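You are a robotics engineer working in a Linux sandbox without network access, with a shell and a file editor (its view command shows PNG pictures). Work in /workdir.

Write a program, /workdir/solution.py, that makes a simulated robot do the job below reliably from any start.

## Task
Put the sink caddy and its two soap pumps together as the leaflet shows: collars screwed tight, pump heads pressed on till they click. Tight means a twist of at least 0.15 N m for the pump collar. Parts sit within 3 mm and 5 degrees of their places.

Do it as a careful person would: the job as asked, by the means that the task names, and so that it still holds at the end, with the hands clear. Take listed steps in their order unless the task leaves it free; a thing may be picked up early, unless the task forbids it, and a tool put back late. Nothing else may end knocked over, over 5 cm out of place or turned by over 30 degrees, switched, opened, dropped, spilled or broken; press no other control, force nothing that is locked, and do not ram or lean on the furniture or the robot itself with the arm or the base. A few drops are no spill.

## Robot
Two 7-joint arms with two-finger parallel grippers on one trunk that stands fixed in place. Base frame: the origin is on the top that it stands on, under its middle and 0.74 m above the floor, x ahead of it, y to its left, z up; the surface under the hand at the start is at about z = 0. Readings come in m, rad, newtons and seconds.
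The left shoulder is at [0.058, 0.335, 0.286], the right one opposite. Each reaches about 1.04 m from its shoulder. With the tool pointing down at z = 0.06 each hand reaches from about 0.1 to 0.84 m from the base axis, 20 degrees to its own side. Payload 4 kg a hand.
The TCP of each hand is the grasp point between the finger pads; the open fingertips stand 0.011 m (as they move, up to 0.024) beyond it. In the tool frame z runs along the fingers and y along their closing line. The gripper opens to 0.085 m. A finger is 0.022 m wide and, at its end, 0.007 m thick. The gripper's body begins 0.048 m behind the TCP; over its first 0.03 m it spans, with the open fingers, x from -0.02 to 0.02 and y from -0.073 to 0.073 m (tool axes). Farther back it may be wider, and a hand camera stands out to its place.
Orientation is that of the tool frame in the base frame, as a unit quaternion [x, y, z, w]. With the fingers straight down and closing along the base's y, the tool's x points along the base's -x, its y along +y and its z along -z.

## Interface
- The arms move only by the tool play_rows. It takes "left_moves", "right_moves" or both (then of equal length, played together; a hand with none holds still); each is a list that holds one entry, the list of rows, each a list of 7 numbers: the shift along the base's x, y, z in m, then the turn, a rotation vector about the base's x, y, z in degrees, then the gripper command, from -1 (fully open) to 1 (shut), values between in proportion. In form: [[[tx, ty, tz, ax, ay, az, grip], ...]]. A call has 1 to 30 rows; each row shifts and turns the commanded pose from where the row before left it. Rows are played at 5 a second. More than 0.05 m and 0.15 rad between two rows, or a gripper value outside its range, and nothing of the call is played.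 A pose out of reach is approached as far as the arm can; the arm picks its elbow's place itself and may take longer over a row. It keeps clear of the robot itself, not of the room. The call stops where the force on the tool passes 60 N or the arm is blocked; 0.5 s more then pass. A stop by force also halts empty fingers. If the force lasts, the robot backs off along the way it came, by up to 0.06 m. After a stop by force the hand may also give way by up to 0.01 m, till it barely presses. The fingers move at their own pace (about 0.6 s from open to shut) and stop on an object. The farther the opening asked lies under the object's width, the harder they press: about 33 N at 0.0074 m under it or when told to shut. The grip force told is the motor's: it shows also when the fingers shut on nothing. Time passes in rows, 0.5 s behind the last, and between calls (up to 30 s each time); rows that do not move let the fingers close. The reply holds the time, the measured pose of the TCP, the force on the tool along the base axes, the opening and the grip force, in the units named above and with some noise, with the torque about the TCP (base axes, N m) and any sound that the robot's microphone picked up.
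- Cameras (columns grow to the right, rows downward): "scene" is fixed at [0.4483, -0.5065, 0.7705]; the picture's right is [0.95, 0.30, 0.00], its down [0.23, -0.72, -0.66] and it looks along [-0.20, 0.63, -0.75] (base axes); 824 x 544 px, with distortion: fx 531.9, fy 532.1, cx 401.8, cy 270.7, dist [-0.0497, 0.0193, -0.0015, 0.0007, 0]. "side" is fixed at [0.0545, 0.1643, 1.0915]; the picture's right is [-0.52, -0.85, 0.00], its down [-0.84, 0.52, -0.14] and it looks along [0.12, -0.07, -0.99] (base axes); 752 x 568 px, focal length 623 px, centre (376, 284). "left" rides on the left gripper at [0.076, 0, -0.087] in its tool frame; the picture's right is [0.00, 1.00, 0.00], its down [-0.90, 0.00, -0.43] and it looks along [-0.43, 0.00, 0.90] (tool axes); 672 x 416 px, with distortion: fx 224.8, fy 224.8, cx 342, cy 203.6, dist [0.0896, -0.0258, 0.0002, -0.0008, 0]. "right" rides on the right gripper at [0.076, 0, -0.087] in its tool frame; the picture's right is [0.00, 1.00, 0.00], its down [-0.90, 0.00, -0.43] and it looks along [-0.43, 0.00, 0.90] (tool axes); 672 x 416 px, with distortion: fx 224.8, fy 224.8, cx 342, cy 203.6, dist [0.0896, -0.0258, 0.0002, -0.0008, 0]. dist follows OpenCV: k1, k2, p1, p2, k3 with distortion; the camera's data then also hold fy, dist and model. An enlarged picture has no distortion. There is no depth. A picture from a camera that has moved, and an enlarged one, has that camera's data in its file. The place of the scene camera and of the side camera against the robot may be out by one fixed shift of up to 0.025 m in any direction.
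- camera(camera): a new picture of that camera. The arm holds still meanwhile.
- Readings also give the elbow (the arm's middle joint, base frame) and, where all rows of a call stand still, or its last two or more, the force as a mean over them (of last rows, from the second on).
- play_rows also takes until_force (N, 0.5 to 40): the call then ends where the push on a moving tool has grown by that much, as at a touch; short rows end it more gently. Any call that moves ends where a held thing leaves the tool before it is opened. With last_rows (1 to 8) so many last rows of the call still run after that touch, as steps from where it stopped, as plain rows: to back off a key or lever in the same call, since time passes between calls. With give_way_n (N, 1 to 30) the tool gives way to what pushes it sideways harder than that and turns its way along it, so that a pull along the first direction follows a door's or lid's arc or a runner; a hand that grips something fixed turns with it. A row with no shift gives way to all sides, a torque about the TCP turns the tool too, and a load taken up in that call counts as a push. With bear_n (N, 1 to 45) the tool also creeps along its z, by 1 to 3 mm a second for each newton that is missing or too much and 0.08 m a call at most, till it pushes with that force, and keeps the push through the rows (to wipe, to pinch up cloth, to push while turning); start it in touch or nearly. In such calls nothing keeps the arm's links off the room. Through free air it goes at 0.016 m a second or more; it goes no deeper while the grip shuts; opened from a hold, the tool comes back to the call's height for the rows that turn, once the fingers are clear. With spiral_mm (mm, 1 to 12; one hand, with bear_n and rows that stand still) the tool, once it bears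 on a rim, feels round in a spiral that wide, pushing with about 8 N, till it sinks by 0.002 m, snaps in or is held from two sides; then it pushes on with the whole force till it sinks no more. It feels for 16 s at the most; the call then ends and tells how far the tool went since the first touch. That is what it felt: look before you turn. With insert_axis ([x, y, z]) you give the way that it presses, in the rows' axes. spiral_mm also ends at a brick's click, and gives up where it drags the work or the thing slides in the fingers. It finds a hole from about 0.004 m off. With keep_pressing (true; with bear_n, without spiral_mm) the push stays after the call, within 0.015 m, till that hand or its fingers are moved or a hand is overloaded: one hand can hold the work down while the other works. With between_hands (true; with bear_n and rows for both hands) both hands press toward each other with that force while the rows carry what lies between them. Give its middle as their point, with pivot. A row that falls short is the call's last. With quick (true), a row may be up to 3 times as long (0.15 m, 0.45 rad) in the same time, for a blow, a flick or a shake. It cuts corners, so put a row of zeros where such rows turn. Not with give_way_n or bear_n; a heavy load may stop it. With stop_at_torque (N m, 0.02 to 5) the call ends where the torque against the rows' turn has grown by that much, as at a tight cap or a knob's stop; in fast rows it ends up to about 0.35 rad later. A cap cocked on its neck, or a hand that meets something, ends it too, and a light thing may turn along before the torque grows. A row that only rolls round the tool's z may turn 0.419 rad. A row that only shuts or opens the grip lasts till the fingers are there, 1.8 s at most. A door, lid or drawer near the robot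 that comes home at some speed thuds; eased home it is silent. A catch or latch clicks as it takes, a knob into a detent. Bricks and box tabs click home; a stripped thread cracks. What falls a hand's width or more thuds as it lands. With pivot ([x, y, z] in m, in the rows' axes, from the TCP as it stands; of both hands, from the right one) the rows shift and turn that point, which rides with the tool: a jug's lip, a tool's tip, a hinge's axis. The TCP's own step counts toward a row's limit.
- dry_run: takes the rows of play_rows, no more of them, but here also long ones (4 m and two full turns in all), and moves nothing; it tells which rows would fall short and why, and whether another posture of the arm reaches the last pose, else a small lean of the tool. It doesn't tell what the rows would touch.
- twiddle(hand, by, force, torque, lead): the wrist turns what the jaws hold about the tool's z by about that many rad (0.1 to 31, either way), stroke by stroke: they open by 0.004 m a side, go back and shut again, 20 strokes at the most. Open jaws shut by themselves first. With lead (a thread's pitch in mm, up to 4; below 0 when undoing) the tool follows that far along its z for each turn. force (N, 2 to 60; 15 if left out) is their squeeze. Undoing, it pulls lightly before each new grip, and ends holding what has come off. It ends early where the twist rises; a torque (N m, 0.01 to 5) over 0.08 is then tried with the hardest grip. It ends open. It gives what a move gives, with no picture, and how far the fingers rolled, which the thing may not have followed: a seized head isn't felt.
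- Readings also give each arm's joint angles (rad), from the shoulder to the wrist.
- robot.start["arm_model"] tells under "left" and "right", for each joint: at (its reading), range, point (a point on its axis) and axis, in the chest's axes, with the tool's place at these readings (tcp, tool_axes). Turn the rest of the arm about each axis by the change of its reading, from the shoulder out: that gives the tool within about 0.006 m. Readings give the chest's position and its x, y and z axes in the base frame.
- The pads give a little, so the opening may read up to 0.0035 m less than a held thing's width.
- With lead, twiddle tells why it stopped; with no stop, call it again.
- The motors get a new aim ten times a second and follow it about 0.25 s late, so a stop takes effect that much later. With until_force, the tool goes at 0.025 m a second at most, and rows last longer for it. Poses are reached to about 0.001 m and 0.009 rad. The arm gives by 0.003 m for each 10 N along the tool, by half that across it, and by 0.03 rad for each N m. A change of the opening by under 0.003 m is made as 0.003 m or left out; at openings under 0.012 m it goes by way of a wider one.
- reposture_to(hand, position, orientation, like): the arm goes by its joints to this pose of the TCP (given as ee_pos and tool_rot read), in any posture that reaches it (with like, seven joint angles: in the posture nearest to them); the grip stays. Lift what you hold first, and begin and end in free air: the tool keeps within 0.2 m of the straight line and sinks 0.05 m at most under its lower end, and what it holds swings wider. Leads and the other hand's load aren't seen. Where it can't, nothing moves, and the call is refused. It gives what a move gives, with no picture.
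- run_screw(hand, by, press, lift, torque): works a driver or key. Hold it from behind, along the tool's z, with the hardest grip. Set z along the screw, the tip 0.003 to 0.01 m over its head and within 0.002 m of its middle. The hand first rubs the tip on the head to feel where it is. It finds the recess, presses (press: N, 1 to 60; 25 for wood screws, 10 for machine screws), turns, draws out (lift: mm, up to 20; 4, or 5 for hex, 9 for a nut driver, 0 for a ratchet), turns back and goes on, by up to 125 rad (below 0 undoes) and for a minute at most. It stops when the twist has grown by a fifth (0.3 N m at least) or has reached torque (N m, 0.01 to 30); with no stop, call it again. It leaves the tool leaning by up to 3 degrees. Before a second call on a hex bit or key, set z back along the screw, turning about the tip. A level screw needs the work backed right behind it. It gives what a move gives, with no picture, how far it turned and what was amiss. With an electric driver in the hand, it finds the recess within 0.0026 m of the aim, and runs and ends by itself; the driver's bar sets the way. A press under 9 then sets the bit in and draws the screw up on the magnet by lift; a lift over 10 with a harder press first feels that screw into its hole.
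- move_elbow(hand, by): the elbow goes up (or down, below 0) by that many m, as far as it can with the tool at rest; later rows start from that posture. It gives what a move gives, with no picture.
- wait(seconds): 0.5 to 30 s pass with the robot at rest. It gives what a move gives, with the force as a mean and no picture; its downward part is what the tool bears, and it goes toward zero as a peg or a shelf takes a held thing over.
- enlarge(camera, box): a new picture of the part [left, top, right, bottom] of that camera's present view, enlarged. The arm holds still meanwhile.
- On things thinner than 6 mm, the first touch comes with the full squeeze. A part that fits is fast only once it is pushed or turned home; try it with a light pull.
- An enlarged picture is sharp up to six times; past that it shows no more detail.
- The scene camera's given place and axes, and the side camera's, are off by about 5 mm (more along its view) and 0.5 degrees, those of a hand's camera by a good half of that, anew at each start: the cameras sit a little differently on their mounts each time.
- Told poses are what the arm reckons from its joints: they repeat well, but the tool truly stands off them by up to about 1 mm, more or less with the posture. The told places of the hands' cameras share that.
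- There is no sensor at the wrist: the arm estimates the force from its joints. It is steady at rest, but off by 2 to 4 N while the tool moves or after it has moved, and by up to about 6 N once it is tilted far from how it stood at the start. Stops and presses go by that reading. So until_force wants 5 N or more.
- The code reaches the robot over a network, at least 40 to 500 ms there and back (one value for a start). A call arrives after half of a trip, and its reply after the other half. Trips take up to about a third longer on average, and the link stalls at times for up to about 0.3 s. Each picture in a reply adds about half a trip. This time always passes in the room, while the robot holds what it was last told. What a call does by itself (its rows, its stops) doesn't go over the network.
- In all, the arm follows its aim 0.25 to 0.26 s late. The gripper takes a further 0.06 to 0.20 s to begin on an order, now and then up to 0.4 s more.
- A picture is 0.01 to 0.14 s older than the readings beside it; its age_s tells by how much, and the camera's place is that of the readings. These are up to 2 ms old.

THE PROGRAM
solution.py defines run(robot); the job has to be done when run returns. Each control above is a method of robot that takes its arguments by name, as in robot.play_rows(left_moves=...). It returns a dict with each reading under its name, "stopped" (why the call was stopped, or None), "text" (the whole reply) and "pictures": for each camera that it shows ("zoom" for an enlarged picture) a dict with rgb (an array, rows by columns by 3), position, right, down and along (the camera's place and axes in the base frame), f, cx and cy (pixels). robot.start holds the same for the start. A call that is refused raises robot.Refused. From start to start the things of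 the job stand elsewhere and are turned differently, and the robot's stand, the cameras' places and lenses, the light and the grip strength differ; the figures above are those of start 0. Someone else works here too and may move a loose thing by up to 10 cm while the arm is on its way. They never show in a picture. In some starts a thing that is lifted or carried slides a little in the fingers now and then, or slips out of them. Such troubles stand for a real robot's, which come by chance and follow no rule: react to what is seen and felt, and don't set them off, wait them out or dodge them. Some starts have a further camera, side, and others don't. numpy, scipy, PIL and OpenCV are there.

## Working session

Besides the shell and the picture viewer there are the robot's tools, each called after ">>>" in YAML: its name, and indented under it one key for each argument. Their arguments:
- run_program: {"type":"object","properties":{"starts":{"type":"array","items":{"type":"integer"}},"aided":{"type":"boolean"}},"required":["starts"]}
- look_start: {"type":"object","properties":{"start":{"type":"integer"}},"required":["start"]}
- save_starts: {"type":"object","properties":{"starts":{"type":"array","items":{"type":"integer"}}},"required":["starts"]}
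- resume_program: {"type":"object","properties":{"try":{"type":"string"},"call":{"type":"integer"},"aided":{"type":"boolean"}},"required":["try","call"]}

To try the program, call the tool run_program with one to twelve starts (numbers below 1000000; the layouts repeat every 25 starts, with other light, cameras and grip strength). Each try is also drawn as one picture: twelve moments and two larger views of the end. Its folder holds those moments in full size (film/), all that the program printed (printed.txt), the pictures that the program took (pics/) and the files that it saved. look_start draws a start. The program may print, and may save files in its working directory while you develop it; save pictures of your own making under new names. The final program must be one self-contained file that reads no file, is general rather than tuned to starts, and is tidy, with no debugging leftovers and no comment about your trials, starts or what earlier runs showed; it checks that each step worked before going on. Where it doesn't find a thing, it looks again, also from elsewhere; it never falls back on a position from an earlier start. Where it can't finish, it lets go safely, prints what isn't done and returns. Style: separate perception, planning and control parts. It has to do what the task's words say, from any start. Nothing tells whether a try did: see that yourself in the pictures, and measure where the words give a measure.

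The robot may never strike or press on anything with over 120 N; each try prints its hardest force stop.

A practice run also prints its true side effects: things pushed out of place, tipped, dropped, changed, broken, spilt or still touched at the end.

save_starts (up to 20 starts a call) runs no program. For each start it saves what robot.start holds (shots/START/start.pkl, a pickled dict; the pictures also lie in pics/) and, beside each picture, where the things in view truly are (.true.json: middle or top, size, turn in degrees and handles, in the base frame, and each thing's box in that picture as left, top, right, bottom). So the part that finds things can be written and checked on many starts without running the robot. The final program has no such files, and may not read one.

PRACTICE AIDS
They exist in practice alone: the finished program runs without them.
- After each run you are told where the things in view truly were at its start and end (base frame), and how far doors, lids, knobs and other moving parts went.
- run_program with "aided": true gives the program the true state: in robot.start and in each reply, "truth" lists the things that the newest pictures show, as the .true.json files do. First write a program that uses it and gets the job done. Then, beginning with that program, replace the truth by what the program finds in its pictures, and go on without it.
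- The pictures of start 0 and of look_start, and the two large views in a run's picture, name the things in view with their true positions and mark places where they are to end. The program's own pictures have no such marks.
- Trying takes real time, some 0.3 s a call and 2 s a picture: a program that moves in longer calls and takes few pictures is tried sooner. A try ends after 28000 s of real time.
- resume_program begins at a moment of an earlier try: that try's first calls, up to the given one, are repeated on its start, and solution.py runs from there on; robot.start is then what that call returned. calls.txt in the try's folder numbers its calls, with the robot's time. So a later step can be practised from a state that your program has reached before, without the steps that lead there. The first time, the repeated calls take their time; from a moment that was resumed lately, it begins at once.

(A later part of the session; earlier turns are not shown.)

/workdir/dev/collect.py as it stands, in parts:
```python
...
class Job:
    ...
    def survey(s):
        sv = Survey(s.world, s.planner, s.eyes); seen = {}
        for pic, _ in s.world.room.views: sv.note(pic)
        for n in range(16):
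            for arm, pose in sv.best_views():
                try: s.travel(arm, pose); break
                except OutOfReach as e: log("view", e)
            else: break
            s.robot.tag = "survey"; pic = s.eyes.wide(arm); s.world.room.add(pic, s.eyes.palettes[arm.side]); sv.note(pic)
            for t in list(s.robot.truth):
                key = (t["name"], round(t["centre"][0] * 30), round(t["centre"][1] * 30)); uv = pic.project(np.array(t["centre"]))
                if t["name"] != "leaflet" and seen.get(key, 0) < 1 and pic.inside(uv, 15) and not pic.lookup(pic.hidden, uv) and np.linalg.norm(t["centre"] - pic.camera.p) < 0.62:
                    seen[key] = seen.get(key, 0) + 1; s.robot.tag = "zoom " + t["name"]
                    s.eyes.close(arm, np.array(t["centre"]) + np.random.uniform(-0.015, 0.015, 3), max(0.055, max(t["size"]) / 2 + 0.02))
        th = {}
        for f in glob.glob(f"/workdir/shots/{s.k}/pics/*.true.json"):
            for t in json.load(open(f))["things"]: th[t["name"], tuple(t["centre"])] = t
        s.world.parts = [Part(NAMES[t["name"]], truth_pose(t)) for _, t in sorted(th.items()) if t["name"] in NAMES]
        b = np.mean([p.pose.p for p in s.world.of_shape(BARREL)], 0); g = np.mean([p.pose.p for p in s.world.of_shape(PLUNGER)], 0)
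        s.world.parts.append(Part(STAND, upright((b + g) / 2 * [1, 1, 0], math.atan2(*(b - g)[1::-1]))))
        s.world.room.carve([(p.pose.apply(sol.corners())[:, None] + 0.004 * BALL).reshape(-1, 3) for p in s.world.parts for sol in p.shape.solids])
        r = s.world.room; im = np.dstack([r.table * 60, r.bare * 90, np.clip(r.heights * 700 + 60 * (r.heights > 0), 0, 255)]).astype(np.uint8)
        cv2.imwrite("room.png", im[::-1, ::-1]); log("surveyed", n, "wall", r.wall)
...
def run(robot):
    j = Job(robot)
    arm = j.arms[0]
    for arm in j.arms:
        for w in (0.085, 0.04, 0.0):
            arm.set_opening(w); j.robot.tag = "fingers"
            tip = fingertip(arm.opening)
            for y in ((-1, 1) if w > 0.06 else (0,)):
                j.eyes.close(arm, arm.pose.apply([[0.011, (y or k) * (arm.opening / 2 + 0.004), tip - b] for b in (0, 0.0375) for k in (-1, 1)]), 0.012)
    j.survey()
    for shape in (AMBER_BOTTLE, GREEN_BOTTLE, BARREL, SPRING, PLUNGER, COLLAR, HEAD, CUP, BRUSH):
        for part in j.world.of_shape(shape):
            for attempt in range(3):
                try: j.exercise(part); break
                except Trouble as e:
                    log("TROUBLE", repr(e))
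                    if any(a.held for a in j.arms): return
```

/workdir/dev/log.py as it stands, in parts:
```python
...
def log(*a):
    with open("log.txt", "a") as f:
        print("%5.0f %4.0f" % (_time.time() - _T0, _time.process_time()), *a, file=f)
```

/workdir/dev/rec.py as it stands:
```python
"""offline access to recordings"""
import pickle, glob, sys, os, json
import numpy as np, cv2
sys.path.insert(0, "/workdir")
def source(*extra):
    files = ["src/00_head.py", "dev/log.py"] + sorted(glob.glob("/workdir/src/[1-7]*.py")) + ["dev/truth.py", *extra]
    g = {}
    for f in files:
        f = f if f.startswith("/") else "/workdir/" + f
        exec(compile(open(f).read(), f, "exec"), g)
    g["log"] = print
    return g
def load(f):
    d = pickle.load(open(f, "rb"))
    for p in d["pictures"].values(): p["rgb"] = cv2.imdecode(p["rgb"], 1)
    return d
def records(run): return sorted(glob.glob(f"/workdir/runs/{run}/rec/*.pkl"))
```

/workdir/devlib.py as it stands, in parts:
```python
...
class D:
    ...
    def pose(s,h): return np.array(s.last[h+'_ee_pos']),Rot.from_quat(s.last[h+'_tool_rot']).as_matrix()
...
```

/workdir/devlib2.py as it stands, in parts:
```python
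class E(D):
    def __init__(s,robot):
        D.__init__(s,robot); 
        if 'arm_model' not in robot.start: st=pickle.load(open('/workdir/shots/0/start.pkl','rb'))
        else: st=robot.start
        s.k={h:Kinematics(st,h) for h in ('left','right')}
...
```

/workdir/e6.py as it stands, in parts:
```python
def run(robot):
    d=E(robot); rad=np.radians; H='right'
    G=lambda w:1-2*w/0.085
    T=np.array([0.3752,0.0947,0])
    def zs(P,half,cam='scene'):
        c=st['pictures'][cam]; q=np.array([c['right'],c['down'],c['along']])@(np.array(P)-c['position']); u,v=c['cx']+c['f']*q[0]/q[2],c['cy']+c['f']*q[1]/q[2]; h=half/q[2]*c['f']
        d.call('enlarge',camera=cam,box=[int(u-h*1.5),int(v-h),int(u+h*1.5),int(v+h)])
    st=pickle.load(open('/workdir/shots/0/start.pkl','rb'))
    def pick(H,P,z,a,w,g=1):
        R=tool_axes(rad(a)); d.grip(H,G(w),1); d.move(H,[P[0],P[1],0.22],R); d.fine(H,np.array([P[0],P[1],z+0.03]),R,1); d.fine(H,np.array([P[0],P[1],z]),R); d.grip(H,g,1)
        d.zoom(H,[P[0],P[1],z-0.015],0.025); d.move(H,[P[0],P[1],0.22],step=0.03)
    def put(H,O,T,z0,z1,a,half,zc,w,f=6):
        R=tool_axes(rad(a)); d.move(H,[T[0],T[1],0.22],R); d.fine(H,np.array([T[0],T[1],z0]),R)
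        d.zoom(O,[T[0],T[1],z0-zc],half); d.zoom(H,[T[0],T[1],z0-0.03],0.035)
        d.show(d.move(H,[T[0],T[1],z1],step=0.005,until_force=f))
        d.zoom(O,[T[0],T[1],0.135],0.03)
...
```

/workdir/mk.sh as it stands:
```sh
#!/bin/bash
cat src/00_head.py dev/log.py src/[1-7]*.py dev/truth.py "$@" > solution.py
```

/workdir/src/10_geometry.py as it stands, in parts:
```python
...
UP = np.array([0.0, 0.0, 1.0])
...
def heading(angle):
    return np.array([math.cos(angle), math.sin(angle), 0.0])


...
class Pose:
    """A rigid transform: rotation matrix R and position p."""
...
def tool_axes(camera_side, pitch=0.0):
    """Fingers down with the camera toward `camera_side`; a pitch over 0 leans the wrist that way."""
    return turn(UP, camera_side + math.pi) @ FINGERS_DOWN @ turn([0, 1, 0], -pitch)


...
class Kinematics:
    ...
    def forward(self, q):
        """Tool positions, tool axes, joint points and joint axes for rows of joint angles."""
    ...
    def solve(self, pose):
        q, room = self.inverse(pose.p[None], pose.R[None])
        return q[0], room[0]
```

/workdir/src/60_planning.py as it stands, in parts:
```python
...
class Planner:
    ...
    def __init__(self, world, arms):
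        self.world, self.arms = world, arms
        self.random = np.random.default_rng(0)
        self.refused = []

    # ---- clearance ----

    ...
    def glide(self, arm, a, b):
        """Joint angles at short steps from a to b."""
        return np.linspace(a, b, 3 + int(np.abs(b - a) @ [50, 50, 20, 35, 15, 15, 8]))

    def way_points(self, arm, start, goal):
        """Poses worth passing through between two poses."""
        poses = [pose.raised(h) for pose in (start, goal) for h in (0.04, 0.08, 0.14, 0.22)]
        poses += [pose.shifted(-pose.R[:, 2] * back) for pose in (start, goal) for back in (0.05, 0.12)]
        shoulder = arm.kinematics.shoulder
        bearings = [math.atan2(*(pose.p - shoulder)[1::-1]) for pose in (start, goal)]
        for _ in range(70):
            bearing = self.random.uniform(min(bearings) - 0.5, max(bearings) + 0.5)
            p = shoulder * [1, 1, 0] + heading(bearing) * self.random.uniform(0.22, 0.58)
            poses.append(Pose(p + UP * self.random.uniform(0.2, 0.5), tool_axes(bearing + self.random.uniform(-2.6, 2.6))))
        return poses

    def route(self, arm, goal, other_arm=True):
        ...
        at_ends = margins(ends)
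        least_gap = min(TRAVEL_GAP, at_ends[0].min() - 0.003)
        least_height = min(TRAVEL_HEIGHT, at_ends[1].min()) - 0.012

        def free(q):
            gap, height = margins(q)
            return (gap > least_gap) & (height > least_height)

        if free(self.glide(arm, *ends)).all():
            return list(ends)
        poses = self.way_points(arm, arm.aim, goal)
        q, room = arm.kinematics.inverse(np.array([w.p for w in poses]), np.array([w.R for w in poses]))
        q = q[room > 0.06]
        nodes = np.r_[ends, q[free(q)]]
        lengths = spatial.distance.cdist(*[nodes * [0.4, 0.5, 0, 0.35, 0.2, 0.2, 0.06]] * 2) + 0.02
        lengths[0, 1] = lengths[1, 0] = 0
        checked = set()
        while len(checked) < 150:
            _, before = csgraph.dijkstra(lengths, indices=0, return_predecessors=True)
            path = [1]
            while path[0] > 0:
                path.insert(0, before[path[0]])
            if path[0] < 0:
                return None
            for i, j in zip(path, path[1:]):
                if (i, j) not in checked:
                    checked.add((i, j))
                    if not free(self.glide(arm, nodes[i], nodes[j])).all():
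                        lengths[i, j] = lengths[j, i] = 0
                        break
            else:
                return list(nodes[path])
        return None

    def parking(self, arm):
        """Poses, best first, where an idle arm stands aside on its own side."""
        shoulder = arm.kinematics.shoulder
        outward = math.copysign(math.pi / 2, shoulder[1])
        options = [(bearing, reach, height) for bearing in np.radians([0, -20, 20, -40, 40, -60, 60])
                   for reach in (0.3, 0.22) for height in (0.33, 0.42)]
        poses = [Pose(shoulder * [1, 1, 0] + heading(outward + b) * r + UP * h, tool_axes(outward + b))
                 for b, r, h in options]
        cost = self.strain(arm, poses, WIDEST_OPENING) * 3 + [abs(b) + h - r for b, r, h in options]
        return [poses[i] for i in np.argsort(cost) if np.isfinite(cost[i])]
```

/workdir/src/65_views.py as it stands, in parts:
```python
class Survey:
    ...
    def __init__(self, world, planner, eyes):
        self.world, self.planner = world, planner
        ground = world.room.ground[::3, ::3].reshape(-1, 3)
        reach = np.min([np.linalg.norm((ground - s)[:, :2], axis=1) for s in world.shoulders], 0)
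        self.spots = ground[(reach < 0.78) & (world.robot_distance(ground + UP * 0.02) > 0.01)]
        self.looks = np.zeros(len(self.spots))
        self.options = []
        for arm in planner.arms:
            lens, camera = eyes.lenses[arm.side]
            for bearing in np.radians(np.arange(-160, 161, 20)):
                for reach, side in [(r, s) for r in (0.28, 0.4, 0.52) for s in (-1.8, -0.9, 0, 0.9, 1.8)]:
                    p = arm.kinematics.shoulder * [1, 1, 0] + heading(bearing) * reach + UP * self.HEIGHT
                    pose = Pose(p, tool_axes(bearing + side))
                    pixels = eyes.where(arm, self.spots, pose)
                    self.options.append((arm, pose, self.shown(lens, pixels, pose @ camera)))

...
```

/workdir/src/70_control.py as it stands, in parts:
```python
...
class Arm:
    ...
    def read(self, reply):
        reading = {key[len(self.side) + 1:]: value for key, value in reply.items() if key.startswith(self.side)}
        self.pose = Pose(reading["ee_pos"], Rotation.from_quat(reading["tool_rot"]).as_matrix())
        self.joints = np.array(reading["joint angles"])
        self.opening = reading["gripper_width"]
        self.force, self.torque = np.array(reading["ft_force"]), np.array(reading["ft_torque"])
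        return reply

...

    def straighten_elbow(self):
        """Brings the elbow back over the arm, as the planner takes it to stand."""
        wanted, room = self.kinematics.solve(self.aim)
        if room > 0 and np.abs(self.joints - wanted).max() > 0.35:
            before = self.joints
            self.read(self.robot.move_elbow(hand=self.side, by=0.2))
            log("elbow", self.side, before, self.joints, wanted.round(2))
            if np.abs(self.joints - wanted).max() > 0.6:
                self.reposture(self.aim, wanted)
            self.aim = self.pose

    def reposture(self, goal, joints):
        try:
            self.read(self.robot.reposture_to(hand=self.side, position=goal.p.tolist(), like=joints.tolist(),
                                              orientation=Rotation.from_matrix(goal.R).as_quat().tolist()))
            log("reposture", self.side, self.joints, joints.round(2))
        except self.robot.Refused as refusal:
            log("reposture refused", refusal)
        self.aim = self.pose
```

View /workdir/runs/016_start25/film.png

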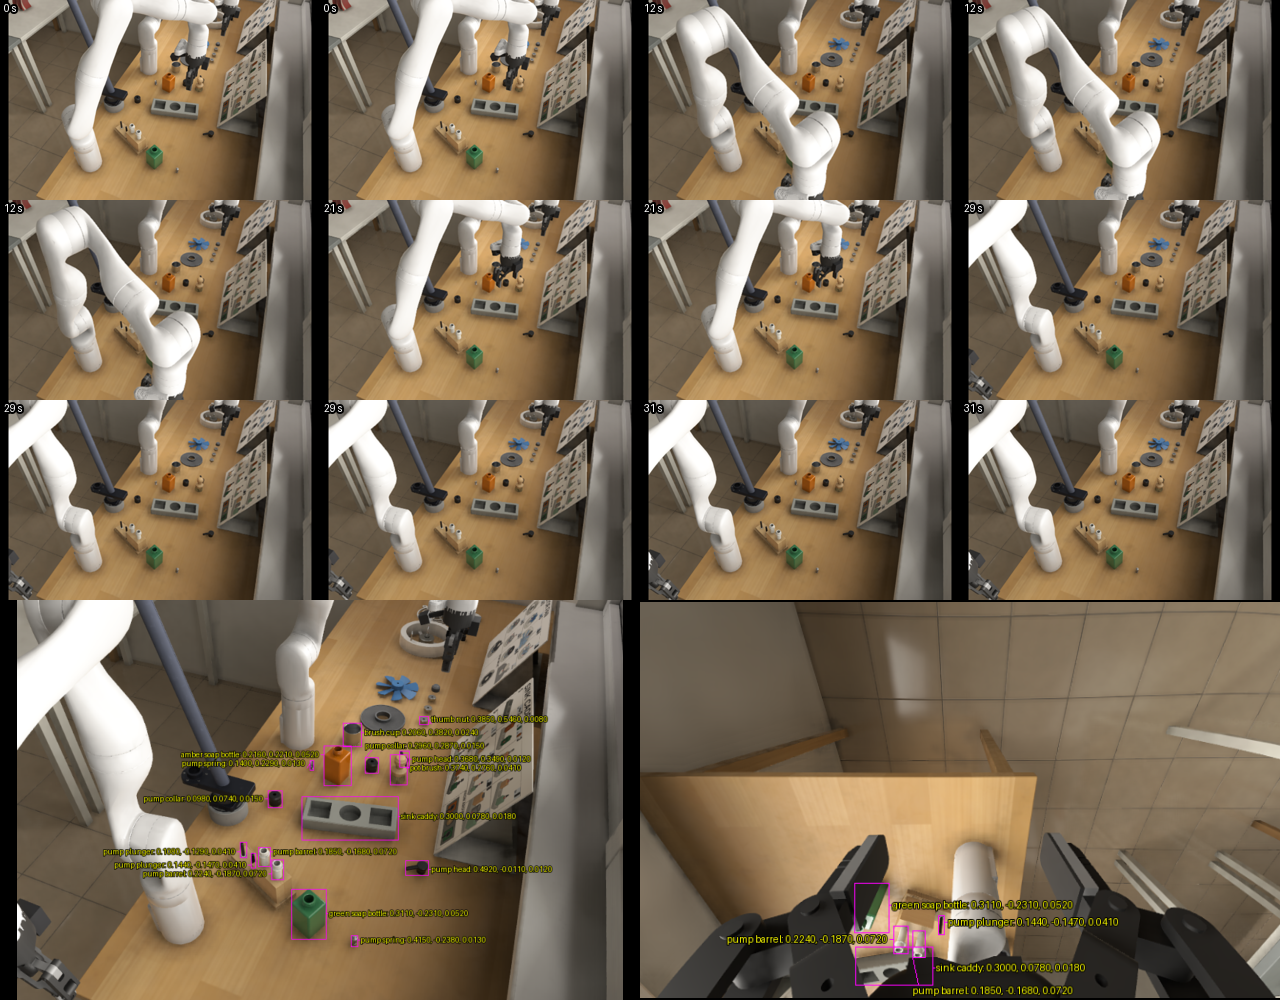

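```bash
cd /workdir
python3 - <<'EOF'
import pickle
st=pickle.load(open('/workdir/shots/0/start.pkl','rb'))
print(st['arm_model']['left']['range'])
import re
s=open('/workdir/src/60_planning.py').read()
s=s.replace('''        for _ in range(70):
            bearing = self.random.uniform(min(bearings) - 0.5, max(bearings) + 0.5)
            p = shoulder * [1, 1, 0] + heading(bearing) * self.random.uniform(0.22, 0.58)
            poses.append(Pose(p + UP * self.random.uniform(0.2, 0.5), tool_axes(bearing + self.random.uniform(-2.6, 2.6))))
        return poses
''','''        for _ in range(120):
            bearing = self.random.uniform(min(bearings) - 0.5, max(bearings) + 0.5)
            p = shoulder * [1, 1, 0] + heading(bearing) * (0.17 + 0.42 * self.random.random() ** 1.5)
            axes = tool_axes(bearing + self.random.uniform(-2.6, 2.6))
            poses.append(Pose(p + UP * self.random.uniform(0.2, 0.48), axes))
        return poses + self.visited[arm.side][-30:]
''')
s=s.replace('''        self.refused = []
''','''        self.refused = []
        self.visited = {arm.side: [] for arm in arms}
''')
s=s.replace('''            else:
                return list(nodes[path])
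''','''            else:
                self.visited[arm.side] += [Pose(*pose) for pose in zip(*arm.kinematics.forward(nodes[path[:-1]])[:2])]
                return list(nodes[path])
''')
s=s.replace('''        if free(self.glide(arm, *ends)).all():
            return list(ends)
''','''        if free(self.glide(arm, *ends)).all():
            self.visited[arm.side].append(arm.aim)
            return list(ends)
''')
s=s.replace("while len(checked) < 150:","while len(checked) < 400:")
s=s.replace("for reach in (0.3, 0.22) for height in (0.33, 0.42)]","for reach in (0.36, 0.26) for height in (0.33, 0.42)]")
open('/workdir/src/60_planning.py','w').write(s)
s=open('/workdir/src/70_control.py').read()
a=s.index("    def straighten_elbow"); b=s.index("    def reposture")
s=s[:a]+'''    def straighten_elbow(self):
        """Brings the elbow back over the arm, as the planner takes it to stand."""
        wanted, room = self.kinematics.solve(self.aim)
        if room > 0 and np.abs(self.joints - wanted).max() > 0.45:
            swing = np.linalg.norm(self.kinematics.forward((self.joints + wanted)[None] / 2)[0][0] - self.pose.p)
            log("elbow", self.side, self.joints, wanted.round(2), "swing", swing)
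            if swing > 0.012:
                self.read(self.robot.move_elbow(hand=self.side, by=0.2))
            if np.abs(self.joints - wanted).max() > 0.45:
                self.reposture(self.aim, wanted)
            self.aim = self.pose

'''+s[b:]
open('/workdir/src/70_control.py','w').write(s)
s=open('/workdir/src/65_views.py').read()
s=s.replace("for r in (0.28, 0.4, 0.52)","for r in (0.3, 0.42, 0.54)").replace("np.arange(-160, 161, 20)","np.arange(-140, 141, 20)")
open('/workdir/src/65_views.py','w').write(s)
s=open('/workdir/dev/collect.py').read()
s=s.replace("for n in range(16):","for n in range(12):").replace("for w in (0.085, 0.04, 0.0):","for w in (0.04, 0.0, 0.085):")
open('/workdir/dev/collect.py','w').write(s)
EOF
./mk.sh dev/collect.py; python3 -c "
import sys; sys.path.insert(0,'/workdir/dev')
from rec import *
g=source()"; rm -rf runs/0{01,03,04,05,06,07,08,09}_*/film
```

```text
[[-3.05433, 3.05433], [-2.19911, 2.19911], [-3.05433, 3.05433], [0.03491, 2.53073], [-3.05433, 3.05433], [-2.04204, 2.04204], [-3.05433, 3.05433]]
```

>>> run_program:
  starts: [27,28,29,30,31,32,33,34,35,36]
  aided: true

```text
start 27: the program ran to its end; ended at 559 s after 317 calls; force stops 0; side effects: none; picture: runs/017_start27/film.png
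truly, at the start (base frame, m): sink caddy middle [0.364, -0.418, 0.018], turned 1.0 degrees; amber soap bottle middle [0.149, -0.45, 0.052], turned 160.0 degrees; pump barrel middle [0.348, -0.68, 0.072], turned -158.0 degrees; pump spring middle [0.375, -0.341, 0.013], turned 36.0 degrees; pump plunger middle [0.264, -0.713, 0.041], turned -158.0 degrees; green soap bottle middle [0.111, -0.569, 0.052], turned -135.0 degrees; pump barrel middle [0.307, -0.696, 0.072], turned -158.0 degrees; pump spring middle [0.216, -0.987, 0.013], turned -50.0 degrees; pump plunger middle [0.227, -0.728, 0.041], turned -158.0 degrees; brush cup middle [0.411, -0.188, 0.024], turned 47.0 degrees; pot brush middle [0.185, -0.356, 0.041], turned -145.0 degrees; pump collar middle [0.297, -0.515, 0.015], turned 21.0 degrees; pump head middle [0.235, -0.587, 0.012], turned 58.0 degrees; pump collar middle [0.437, -0.542, 0.015], turned 102.0 degrees; pump head middle [0.356, -0.574, 0.012], turned -80.0 degrees; leaflet middle [0.602, -0.288, 0.133], turned -93.0 degrees
truly, at the end (base frame, m): sink caddy middle [0.364, -0.418, 0.018], turned 1.0 degrees; amber soap bottle middle [0.201, -0.571, 0.026], turned -156.0 degrees; pump barrel middle [0.347, -0.68, 0.072], turned -158.0 degrees; pump spring middle [0.375, -0.34, 0.013], turned 36.0 degrees; pump plunger middle [0.264, -0.712, 0.041], turned 173.0 degrees; green soap bottle middle [0.111, -0.569, 0.052], turned -135.0 degrees; pump barrel middle [0.307, -0.695, 0.072], turned -159.0 degrees; pump spring middle [0.216, -0.988, 0.013], turned -50.0 degrees; pump plunger middle [0.226, -0.727, 0.041], turned -158.0 degrees; brush cup middle [0.41, -0.188, 0.024], turned 46.0 degrees; pot brush middle [0.185, -0.355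, 0.041], turned -145.0 degrees; pump collar middle [0.239, -0.634, 0.015], turned -86.0 degrees; pump head middle [0.224, -0.68, 0.012], turned 93.0 degrees; pump collar middle [0.437, -0.541, 0.015], turned 104.0 degrees; pump head middle [0.354, -0.574, 0.012], turned -79.0 degrees; drip stand middle [0.286, -0.704, 0.038], turned -69.0 degrees

start 28: the program ran to its end; ended at 734 s after 357 calls; force stops 0; side effects: none; picture: runs/017_start28/film.png
truly, at the start (base frame, m): sink caddy middle [0.178, 0.095, 0.018], turned -139.0 degrees; amber soap bottle middle [0.274, 0.028, 0.052], turned -159.0 degrees; pump barrel middle [0.102, -0.218, 0.072], turned 135.0 degrees; pump spring middle [0.297, 0.262, 0.013], turned 130.0 degrees; pump plunger middle [0.038, -0.155, 0.041], turned 135.0 degrees; green soap bottle middle [-0.141, 0.018, 0.052], turned 85.0 degrees; pump barrel middle [0.071, -0.187, 0.072], turned 135.0 degrees; pump spring middle [0.135, -0.124, 0.013], turned -89.0 degrees; pump plunger middle [0.01, -0.127, 0.041], turned 135.0 degrees; brush cup middle [0.171, 0.258, 0.024], turned 63.0 degrees; pot brush middle [0.515, 0.256, 0.041], turned 94.0 degrees; pump collar middle [0.377, 0.221, 0.015], turned 112.0 degrees; pump head middle [0.286, -0.136, 0.012], turned -92.0 degrees; pump collar middle [0.054, 0.114, 0.015], turned 164.0 degrees; pump head middle [0.213, -0.045, 0.012], turned -155.0 degrees; leaflet middle [0.54, -0.003, 0.133], turned -143.0 degrees
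truly, at the end (base frame, m): sink caddy middle [0.178, 0.095, 0.018], turned -139.0 degrees; amber soap bottle middle [0.274, 0.027, 0.052], turned -159.0 degrees; pump barrel middle [0.102, -0.22, 0.072], turned 134.0 degrees; pump spring middle [0.297, 0.262, 0.013], turned 130.0 degrees; pump plunger middle [0.039, -0.154, 0.041], turned 134.0 degrees; green soap bottle middle [-0.141, 0.018, 0.052], turned 85.0 degrees; pump barrel middle [0.07, -0.186, 0.072], turned 155.0 degrees; pump spring middle [0.134, -0.124, 0.013], turned -89.0 degrees; pump plunger middle [0.01, -0.126, 0.041], turned 135.0 degrees; brush cup middle [0.171, 0.258, 0.024], turned 63.0 degrees; pot brush middle [0.515, 0.256, 0.041], turned 94.0 degrees; pump collar middle [0.378, 0.222, 0.015], turned 111.0 degrees; pump head middle [0.285, -0.136, 0.012], turned -92.0 degrees; pump collar middle [0.054, 0.114, 0.015], turned 164.0 degrees; pump head middle [0.214, -0.045, 0.012], turned -157.0 degrees; thumb nut middle [0.588, 0.326, 0.008], turned 135.0 degrees

start 29: the program ran to its end; ended at 754 s after 360 calls; force stops 0; side effects: none; picture: runs/017_start29/film.png
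truly, at the start (base frame, m): sink caddy middle [0.31, 0.284, 0.018], turned -74.0 degrees; amber soap bottle middle [0.381, 0.105, 0.052], turned -119.0 degrees; pump barrel middle [0.233, -0.125, 0.072], turned 152.0 degrees; pump spring middle [0.253, 0.479, 0.013], turned 77.0 degrees; pump plunger middle [0.153, -0.083, 0.041], turned 152.0 degrees; green soap bottle middle [0.283, -0.28, 0.052], turned 38.0 degrees; pump barrel middle [0.194, -0.105, 0.072], turned 152.0 degrees; pump spring middle [0.255, 0.002, 0.013], turned -25.0 degrees; pump plunger middle [0.118, -0.064, 0.041], turned 152.0 degrees; brush cup middle [0.16, 0.285, 0.024], turned -126.0 degrees; pot brush middle [0.387, 0.576, 0.041], turned 57.0 degrees; pump collar middle [0.086, 0.238, 0.015], turned -93.0 degrees; pump head middle [0.161, 0.113, 0.012], turned -72.0 degrees; pump collar middle [0.247, 0.077, 0.015], turned 16.0 degrees; pump head middle [0.441, -0.095, 0.012], turned 130.0 degrees; thumb nut middle [0.385, 0.646, 0.008], turned 180.0 degrees
truly, at the end (base frame, m): sink caddy middle [0.31, 0.284, 0.018], turned -74.0 degrees; amber soap bottle middle [0.382, 0.105, 0.052], turned -120.0 degrees; pump barrel middle [0.233, -0.127, 0.072], turned 173.0 degrees; pump spring middle [0.253, 0.48, 0.013], turned 77.0 degrees; pump plunger middle [0.153, -0.084, 0.041], turned 152.0 degrees; green soap bottle middle [0.285, -0.281, 0.052], turned 38.0 degrees; pump barrel middle [0.194, -0.106, 0.072], turned 152.0 degrees; pump spring middle [0.255, 0.002, 0.013], turned -25.0 degrees; pump plunger middle [0.118, -0.064, 0.041], turned 152.0 degrees; brush cup middle [0.16, 0.285, 0.024], turned -126.0 degrees; pot brush middle [0.387, 0.577, 0.041], turned 57.0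 degrees; pump collar middle [0.086, 0.238, 0.015], turned -92.0 degrees; pump head middle [0.161, 0.113, 0.012], turned -71.0 degrees; pump collar middle [0.247, 0.077, 0.015], turned 17.0 degrees; pump head middle [0.44, -0.095, 0.012], turned 137.0 degrees; thumb nut middle [0.385, 0.646, 0.008], turned 180.0 degrees

start 30: the program ran to its end; ended at 360 s after 155 calls; force stops 0; side effects: caddy spring is still touched; picture: runs/017_start30/film.png
truly, at the start (base frame, m): sink caddy middle [0.316, 0.165, 0.018], turned -127.0 degrees; amber soap bottle middle [0.208, -0.031, 0.052], turned 114.0 degrees; pump barrel middle [0.158, -0.162, 0.072], turned 134.0 degrees; pump spring middle [0.522, 0.351, 0.013], turned -12.0 degrees; pump plunger middle [0.095, -0.097, 0.041], turned 134.0 degrees; green soap bottle middle [0.001, 0.112, 0.052], turned 110.0 degrees; pump barrel middle [0.127, -0.13, 0.072], turned 134.0 degrees; pump spring middle [-0.085, 0.128, 0.013], turned -31.0 degrees; pump plunger middle [0.067, -0.069, 0.041], turned 134.0 degrees; brush cup middle [0.607, 0.276, 0.024], turned -174.0 degrees; pot brush middle [0.239, 0.443, 0.041], turned -83.0 degrees; pump collar middle [0.113, 0.226, 0.015], turned -45.0 degrees; pump head middle [0.206, 0.193, 0.012], turned -21.0 degrees; pump collar middle [0.03, -0.175, 0.015], turned 169.0 degrees; pump head middle [-0.259, 0.007, 0.012], turned -80.0 degrees; grease filter middle [0.552, 0.46, 0.009], turned 135.0 degrees
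truly, at the end (base frame, m): sink caddy middle [0.316, 0.165, 0.018], turned -127.0 degrees; amber soap bottle middle [0.208, -0.031, 0.052], turned 114.0 degrees; pump barrel middle [0.158, -0.161, 0.072], turned 134.0 degrees; pump spring middle [0.522, 0.351, 0.013], turned -12.0 degrees; pump plunger middle [0.095, -0.098, 0.041], turned 134.0 degrees; green soap bottle middle [0.001, 0.112, 0.052], turned 110.0 degrees; pump barrel middle [0.126, -0.13, 0.072], turned 135.0 degrees; pump spring middle [-0.083, 0.128, 0.072], turned -31.0 degrees; pump plunger middle [0.067, -0.069, 0.041], turned 134.0 degrees; brush cup middle [0.607, 0.276, 0.024], turned -174.0 degrees; pot brush middle [0.239, 0.443, 0.041], turned -83.0 degrees; pump collar middle [0.113, 0.226, 0.015], turned -45.0 degrees; pump head middle [0.206, 0.193, 0.012], turned -21.0 degrees; pump collar middle [0.03, -0.175, 0.015], turned 169.0 degrees; pump head middle [-0.259, 0.007, 0.012], turned -80.0 degrees; drip stand middle [0.112, -0.115, 0.038], turned -136.0 degrees
truly, parts that move: window handle turns from 0 (shut) to 90 (open) degrees: 0 at the start, 0 to 0 on the way, 0 at the end

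start 31: the program ran to its end; ended at 660 s after 344 calls; force stops 0; side effects: none; picture: runs/017_start31/film.png
truly, at the start (base frame, m): sink caddy middle [0.332, -0.539, 0.018], turned -175.0 degrees; amber soap bottle middle [0.021, -0.55, 0.052], turned 22.0 degrees; pump barrel middle [0.328, -0.671, 0.072], turned -176.0 degrees; pump spring middle [0.422, -0.329, 0.013], turned -76.0 degrees; pump plunger middle [0.238, -0.677, 0.041], turned -176.0 degrees; green soap bottle middle [0.43, -0.732, 0.052], turned 80.0 degrees; pump barrel middle [0.284, -0.674, 0.072], turned -176.0 degrees; pump spring middle [0.47, -0.89, 0.013], turned 145.0 degrees; pump plunger middle [0.198, -0.68, 0.041], turned -176.0 degrees; brush cup middle [0.315, -0.358, 0.024], turned -85.0 degrees; pot brush middle [0.194, -0.308, 0.041], turned -174.0 degrees; pump collar middle [0.399, -0.437, 0.015], turned 110.0 degrees; pump head middle [0.207, -0.429, 0.012], turned 177.0 degrees; pump collar middle [0.031, -0.421, 0.015], turned 54.0 degrees; pump head middle [0.249, -0.79, 0.012], turned 170.0 degrees; thumb nut middle [0.335, -0.004, 0.008], turned 180.0 degrees
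truly, at the end (base frame, m): sink caddy middle [0.332, -0.539, 0.018], turned -175.0 degrees; amber soap bottle middle [0.02, -0.549, 0.052], turned 22.0 degrees; pump barrel middle [0.328, -0.671, 0.072], turned -177.0 degrees; pump spring middle [0.423, -0.33, 0.013], turned -76.0 degrees; pump plunger middle [0.239, -0.676, 0.041], turned -176.0 degrees; green soap bottle middle [0.43, -0.733, 0.052], turned 80.0 degrees; pump barrel middle [0.284, -0.673, 0.072], turned -177.0 degrees; pump spring middle [0.469, -0.891, 0.013], turned 145.0 degrees; pump plunger middle [0.198, -0.678, 0.041], turned -177.0 degrees; brush cup middle [0.316, -0.358, 0.024], turned -85.0 degrees; pot brush middle [0.194, -0.308, 0.041], turned -174.0 degrees; pump collar middle [0.398, -0.438, 0.015], turned 111.0 degrees; pump head middle [0.209, -0.43, 0.012], turned 173.0 degrees; pump collar middle [0.031, -0.421, 0.015], turned 54.0 degrees; pump head middle [0.248, -0.791, 0.012], turned 172.0 degrees; grease filter middle [0.215, -0.035, 0.009], turned 180.0 degrees

start 32: the program ran to its end; ended at 616 s after 338 calls; force stops 0; side effects: none; picture: runs/017_start32/film.png
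truly, at the start (base frame, m): sink caddy middle [0.214, -0.307, 0.018], turned -108.0 degrees; amber soap bottle middle [0.337, -0.374, 0.052], turned 165.0 degrees; pump barrel middle [0.297, -0.525, 0.072], turned 161.0 degrees; pump spring middle [0.157, -0.097, 0.013], turned 133.0 degrees; pump plunger middle [0.212, -0.496, 0.041], turned 161.0 degrees; green soap bottle middle [0.38, -0.71, 0.052], turned 77.0 degrees; pump barrel middle [0.255, -0.511, 0.072], turned 161.0 degrees; pump spring middle [0.036, -0.794, 0.013], turned 108.0 degrees; pump plunger middle [0.174, -0.483, 0.041], turned 161.0 degrees; brush cup middle [0.361, 0.029, 0.024], turned -99.0 degrees; pot brush middle [0.39, -0.214, 0.041], turned 39.0 degrees; pump collar middle [0.237, 0.009, 0.015], turned 151.0 degrees; pump head middle [0.267, -0.627, 0.012], turned -164.0 degrees; pump collar middle [0.366, -0.488, 0.015], turned 98.0 degrees; pump head middle [0.039, -0.439, 0.012], turned 169.0 degrees; leaflet middle [0.568, -0.139, 0.133], turned -93.0 degrees
truly, at the end (base frame, m): sink caddy middle [0.214, -0.307, 0.018], turned -108.0 degrees; amber soap bottle middle [0.337, -0.374, 0.052], turned 165.0 degrees; pump barrel middle [0.298, -0.524, 0.072], turned 162.0 degrees; pump spring middle [0.158, -0.097, 0.013], turned 133.0 degrees; pump plunger middle [0.212, -0.497, 0.041], turned 161.0 degrees; green soap bottle middle [0.38, -0.71, 0.052], turned 77.0 degrees; pump barrel middle [0.255, -0.511, 0.072], turned 162.0 degrees; pump spring middle [0.036, -0.794, 0.013], turned 108.0 degrees; pump plunger middle [0.174, -0.484, 0.041], turned 162.0 degrees; brush cup middle [0.36, 0.029, 0.024], turned -100.0 degrees; pot brush middle [0.39, -0.214, 0.041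], turned 39.0 degrees; pump collar middle [0.236, 0.009, 0.015], turned 151.0 degrees; pump head middle [0.267, -0.627, 0.012], turned -164.0 degrees; pump collar middle [0.367, -0.489, 0.015], turned 98.0 degrees; pump head middle [0.039, -0.438, 0.012], turned 170.0 degrees; leaflet middle [0.568, -0.139, 0.133], turned -93.0 degrees

start 33: the program ran to its end; ended at 643 s after 374 calls; force stops 0; side effects: none; picture: runs/017_start33/film.png
truly, at the start (base frame, m): sink caddy middle [0.157, -0.015, 0.018], turned 92.0 degrees; amber soap bottle middle [0.29, -0.244, 0.052], turned -121.0 degrees; pump barrel middle [0.274, -0.47, 0.072], turned 170.0 degrees; pump spring middle [0.176, -0.188, 0.013], turned -165.0 degrees; pump plunger middle [0.185, -0.454, 0.041], turned 170.0 degrees; green soap bottle middle [0.393, -0.616, 0.052], turned 112.0 degrees; pump barrel middle [0.23, -0.462, 0.072], turned 170.0 degrees; pump spring middle [0.148, -0.542, 0.013], turned -74.0 degrees; pump plunger middle [0.146, -0.448, 0.041], turned 170.0 degrees; brush cup middle [0.298, 0.039, 0.024], turned -107.0 degrees; pot brush middle [0.381, -0.174, 0.041], turned -138.0 degrees; pump collar middle [0.371, -0.324, 0.015], turned -137.0 degrees; pump head middle [0.469, -0.381, 0.012], turned 147.0 degrees; pump collar middle [0.277, -0.144, 0.015], turned -87.0 degrees; pump head middle [0.505, -0.486, 0.012], turned 25.0 degrees; leaflet middle [0.553, 0.048, 0.133], turned -92.0 degrees
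truly, at the end (base frame, m): sink caddy middle [0.157, -0.015, 0.018], turned 92.0 degrees; amber soap bottle middle [0.29, -0.246, 0.052], turned -121.0 degrees; pump barrel middle [0.275, -0.47, 0.072], turned 170.0 degrees; pump spring middle [0.176, -0.188, 0.013], turned -135.0 degrees; pump plunger middle [0.186, -0.454, 0.041], turned 170.0 degrees; green soap bottle middle [0.393, -0.616, 0.052], turned 112.0 degrees; pump barrel middle [0.166, -0.588, 0.008], turned -160.0 degrees; pump spring middle [0.35, -0.163, 0.006], turned 18.0 degrees; pump plunger middle [0.145, -0.446, 0.041], turned 169.0 degrees; brush cup middle [0.265, 0.037, 0.024], turned -99.0 degrees; pot brush middle [0.381, -0.174, 0.041], turned -138.0 degrees; pump collar middle [0.372, -0.325, 0.015], turned -135.0 degrees; pump head middle [0.469, -0.381, 0.012], turned 146.0 degrees; pump collar middle [0.278, -0.145, 0.015], turned -88.0 degrees; pump head middle [0.504, -0.485, 0.012], turned 25.0 degrees; leaflet middle [0.553, 0.048, 0.133], turned -92.0 degrees

start 34: the program ran to its end; ended at 175 s after 90 calls; force stops 0; side effects: caddy bottle is still touched; picture: runs/017_start34/film.png
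truly, at the start (base frame, m): sink caddy middle [0.137, -0.087, 0.018], turned 107.0 degrees; amber soap bottle middle [0.266, -0.321, 0.052], turned 94.0 degrees; pump barrel middle [0.26, -0.45, 0.072], turned 168.0 degrees; pump spring middle [0.292, -0.141, 0.013], turned -178.0 degrees; pump plunger middle [0.171, -0.432, 0.041], turned 168.0 degrees; green soap bottle middle [0.153, -0.652, 0.052], turned 136.0 degrees; pump barrel middle [0.216, -0.441, 0.072], turned 168.0 degrees; pump spring middle [0.392, -0.436, 0.013], turned 59.0 degrees; pump plunger middle [0.132, -0.423, 0.041], turned 168.0 degrees; brush cup middle [0.094, 0.147, 0.024], turned -55.0 degrees; pot brush middle [0.268, 0.013, 0.041], turned 6.0 degrees; pump collar middle [0.349, 0.047, 0.015], turned -85.0 degrees; pump head middle [0.436, -0.2, 0.012], turned 83.0 degrees; pump collar middle [0.416, -0.557, 0.015], turned 17.0 degrees; pump head middle [0.441, -0.283, 0.012], turned 150.0 degrees; leaflet middle [0.541, 0.05, 0.133], turned -95.0 degrees
truly, at the end (base frame, m): sink caddy middle [0.137, -0.087, 0.018], turned 107.0 degrees; amber soap bottle middle [0.266, -0.321, 0.052], turned 94.0 degrees; pump barrel middle [0.26, -0.45, 0.072], turned 168.0 degrees; pump spring middle [0.292, -0.141, 0.013], turned -178.0 degrees; pump plunger middle [0.171, -0.432, 0.041], turned 168.0 degrees; green soap bottle middle [0.153, -0.652, 0.052], turned 136.0 degrees; pump barrel middle [0.216, -0.441, 0.072], turned 168.0 degrees; pump spring middle [0.392, -0.436, 0.013], turned 59.0 degrees; pump plunger middle [0.132, -0.423, 0.041], turned 168.0 degrees; brush cup middle [0.094, 0.147, 0.024], turned -55.0 degrees; pot brush middle [0.268, 0.013, 0.041], turned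 6.0 degrees; pump collar middle [0.349, 0.047, 0.015], turned -85.0 degrees; pump head middle [0.436, -0.2, 0.012], turned 83.0 degrees; pump collar middle [0.416, -0.557, 0.015], turned 17.0 degrees; pump head middle [0.441, -0.283, 0.012], turned 150.0 degrees; drip stand middle [0.195, -0.437, 0.038], turned -102.0 degrees

start 35: the program ran to its end; ended at 552 s after 338 calls; force stops 0; side effects: none; picture: runs/017_start35/film.png
truly, at the start (base frame, m): sink caddy middle [0.247, -0.522, 0.018], turned 104.0 degrees; amber soap bottle middle [0.409, -0.609, 0.052], turned -161.0 degrees; pump barrel middle [0.348, -0.77, 0.072], turned 180.0 degrees; pump spring middle [0.234, -0.305, 0.013], turned 12.0 degrees; pump plunger middle [0.258, -0.77, 0.041], turned 180.0 degrees; green soap bottle middle [0.054, -0.655, 0.052], turned -159.0 degrees; pump barrel middle [0.304, -0.77, 0.072], turned 180.0 degrees; pump spring middle [0.151, -0.854, 0.013], turned 112.0 degrees; pump plunger middle [0.218, -0.77, 0.041], turned 180.0 degrees; brush cup middle [0.356, -0.338, 0.024], turned 151.0 degrees; pot brush middle [0.169, -0.261, 0.041], turned 158.0 degrees; pump collar middle [0.128, -0.413, 0.015], turned 130.0 degrees; pump head middle [0.5, -0.71, 0.012], turned -175.0 degrees; pump collar middle [0.399, -0.87, 0.015], turned 110.0 degrees; pump head middle [0.186, -0.938, 0.012], turned 3.0 degrees; drip stand middle [0.282, -0.77, 0.038], turned -90.0 degrees
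truly, at the end (base frame, m): sink caddy middle [0.247, -0.522, 0.018], turned 104.0 degrees; amber soap bottle middle [0.409, -0.609, 0.052], turned -161.0 degrees; pump barrel middle [0.348, -0.77, 0.072], turned 180.0 degrees; pump spring middle [0.234, -0.304, 0.013], turned 12.0 degrees; pump plunger middle [0.258, -0.77, 0.041], turned -154.0 degrees; green soap bottle middle [0.054, -0.655, 0.052], turned -159.0 degrees; pump barrel middle [0.305, -0.77, 0.072], turned 167.0 degrees; pump spring middle [0.151, -0.854, 0.013], turned 112.0 degrees; pump plunger middle [0.218, -0.77, 0.041], turned -174.0 degrees; brush cup middle [0.357, -0.338, 0.024], turned 152.0 degrees; pot brush middle [0.169, -0.261, 0.041], turned 158.0 degrees; pump collar middle [0.128, -0.413, 0.015], turned 130.0 degrees; pump head middle [0.5, -0.71, 0.012], turned -174.0 degrees; pump collar middle [0.401, -0.871, 0.015], turned 107.0 degrees; pump head middle [0.187, -0.938, 0.012], turned 3.0 degrees; grease filter middle [0.265, -0.085, 0.009], turned 180.0 degrees

start 36: the program ran to its end; ended at 675 s after 341 calls; force stops 0; side effects: caddy cup is still touched; picture: runs/017_start36/film.png
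truly, at the start (base frame, m): sink caddy middle [0.226, 0.199, 0.018], turned -30.0 degrees; amber soap bottle middle [0.402, 0.183, 0.052], turned 163.0 degrees; pump barrel middle [0.261, 0.047, 0.072], turned -147.0 degrees; pump spring middle [0.309, 0.514, 0.013], turned -88.0 degrees; pump plunger middle [0.186, -0.003, 0.041], turned -147.0 degrees; green soap bottle middle [0.443, 0.052, 0.052], turned -56.0 degrees; pump barrel middle [0.224, 0.023, 0.072], turned -147.0 degrees; pump plunger middle [0.152, -0.025, 0.041], turned -147.0 degrees; brush cup middle [0.205, 0.347, 0.024], turned -72.0 degrees; pot brush middle [0.112, 0.417, 0.041], turned 8.0 degrees; pump collar middle [0.284, 0.426, 0.015], turned 9.0 degrees; pump head middle [0.254, 0.49, 0.012], turned -71.0 degrees; pump collar middle [0.238, -0.148, 0.015], turned -73.0 degrees; pump head middle [0.274, -0.307, 0.012], turned -94.0 degrees; leaflet middle [0.572, 0.379, 0.133], turned -91.0 degrees; thumb nut middle [0.335, 0.696, 0.008], turned 180.0 degrees
truly, at the end (base frame, m): sink caddy middle [0.226, 0.199, 0.018], turned -30.0 degrees; amber soap bottle middle [0.401, 0.183, 0.052], turned 163.0 degrees; pump barrel middle [0.261, 0.047, 0.072], turned -147.0 degrees; pump spring middle [0.309, 0.514, 0.013], turned -59.0 degrees; pump plunger middle [0.185, -0.003, 0.041], turned -147.0 degrees; green soap bottle middle [0.444, 0.051, 0.052], turned -56.0 degrees; pump barrel middle [0.224, 0.023, 0.072], turned -147.0 degrees; pump plunger middle [0.153, -0.025, 0.041], turned -131.0 degrees; brush cup middle [0.206, 0.346, 0.024], turned -69.0 degrees; pot brush middle [0.112, 0.417, 0.041], turned 8.0 degrees; pump collar middle [0.285, 0.427, 0.015], turned 9.0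 degrees; pump head middle [0.255, 0.49, 0.012], turned -71.0 degrees; pump collar middle [0.238, -0.148, 0.015], turned -76.0 degrees; pump head middle [0.274, -0.307, 0.012], turned -94.0 degrees; grease filter middle [0.215, 0.665, 0.009], turned 180.0 degrees; drip stand middle [0.206, 0.01, 0.038], turned -57.0 degrees
```

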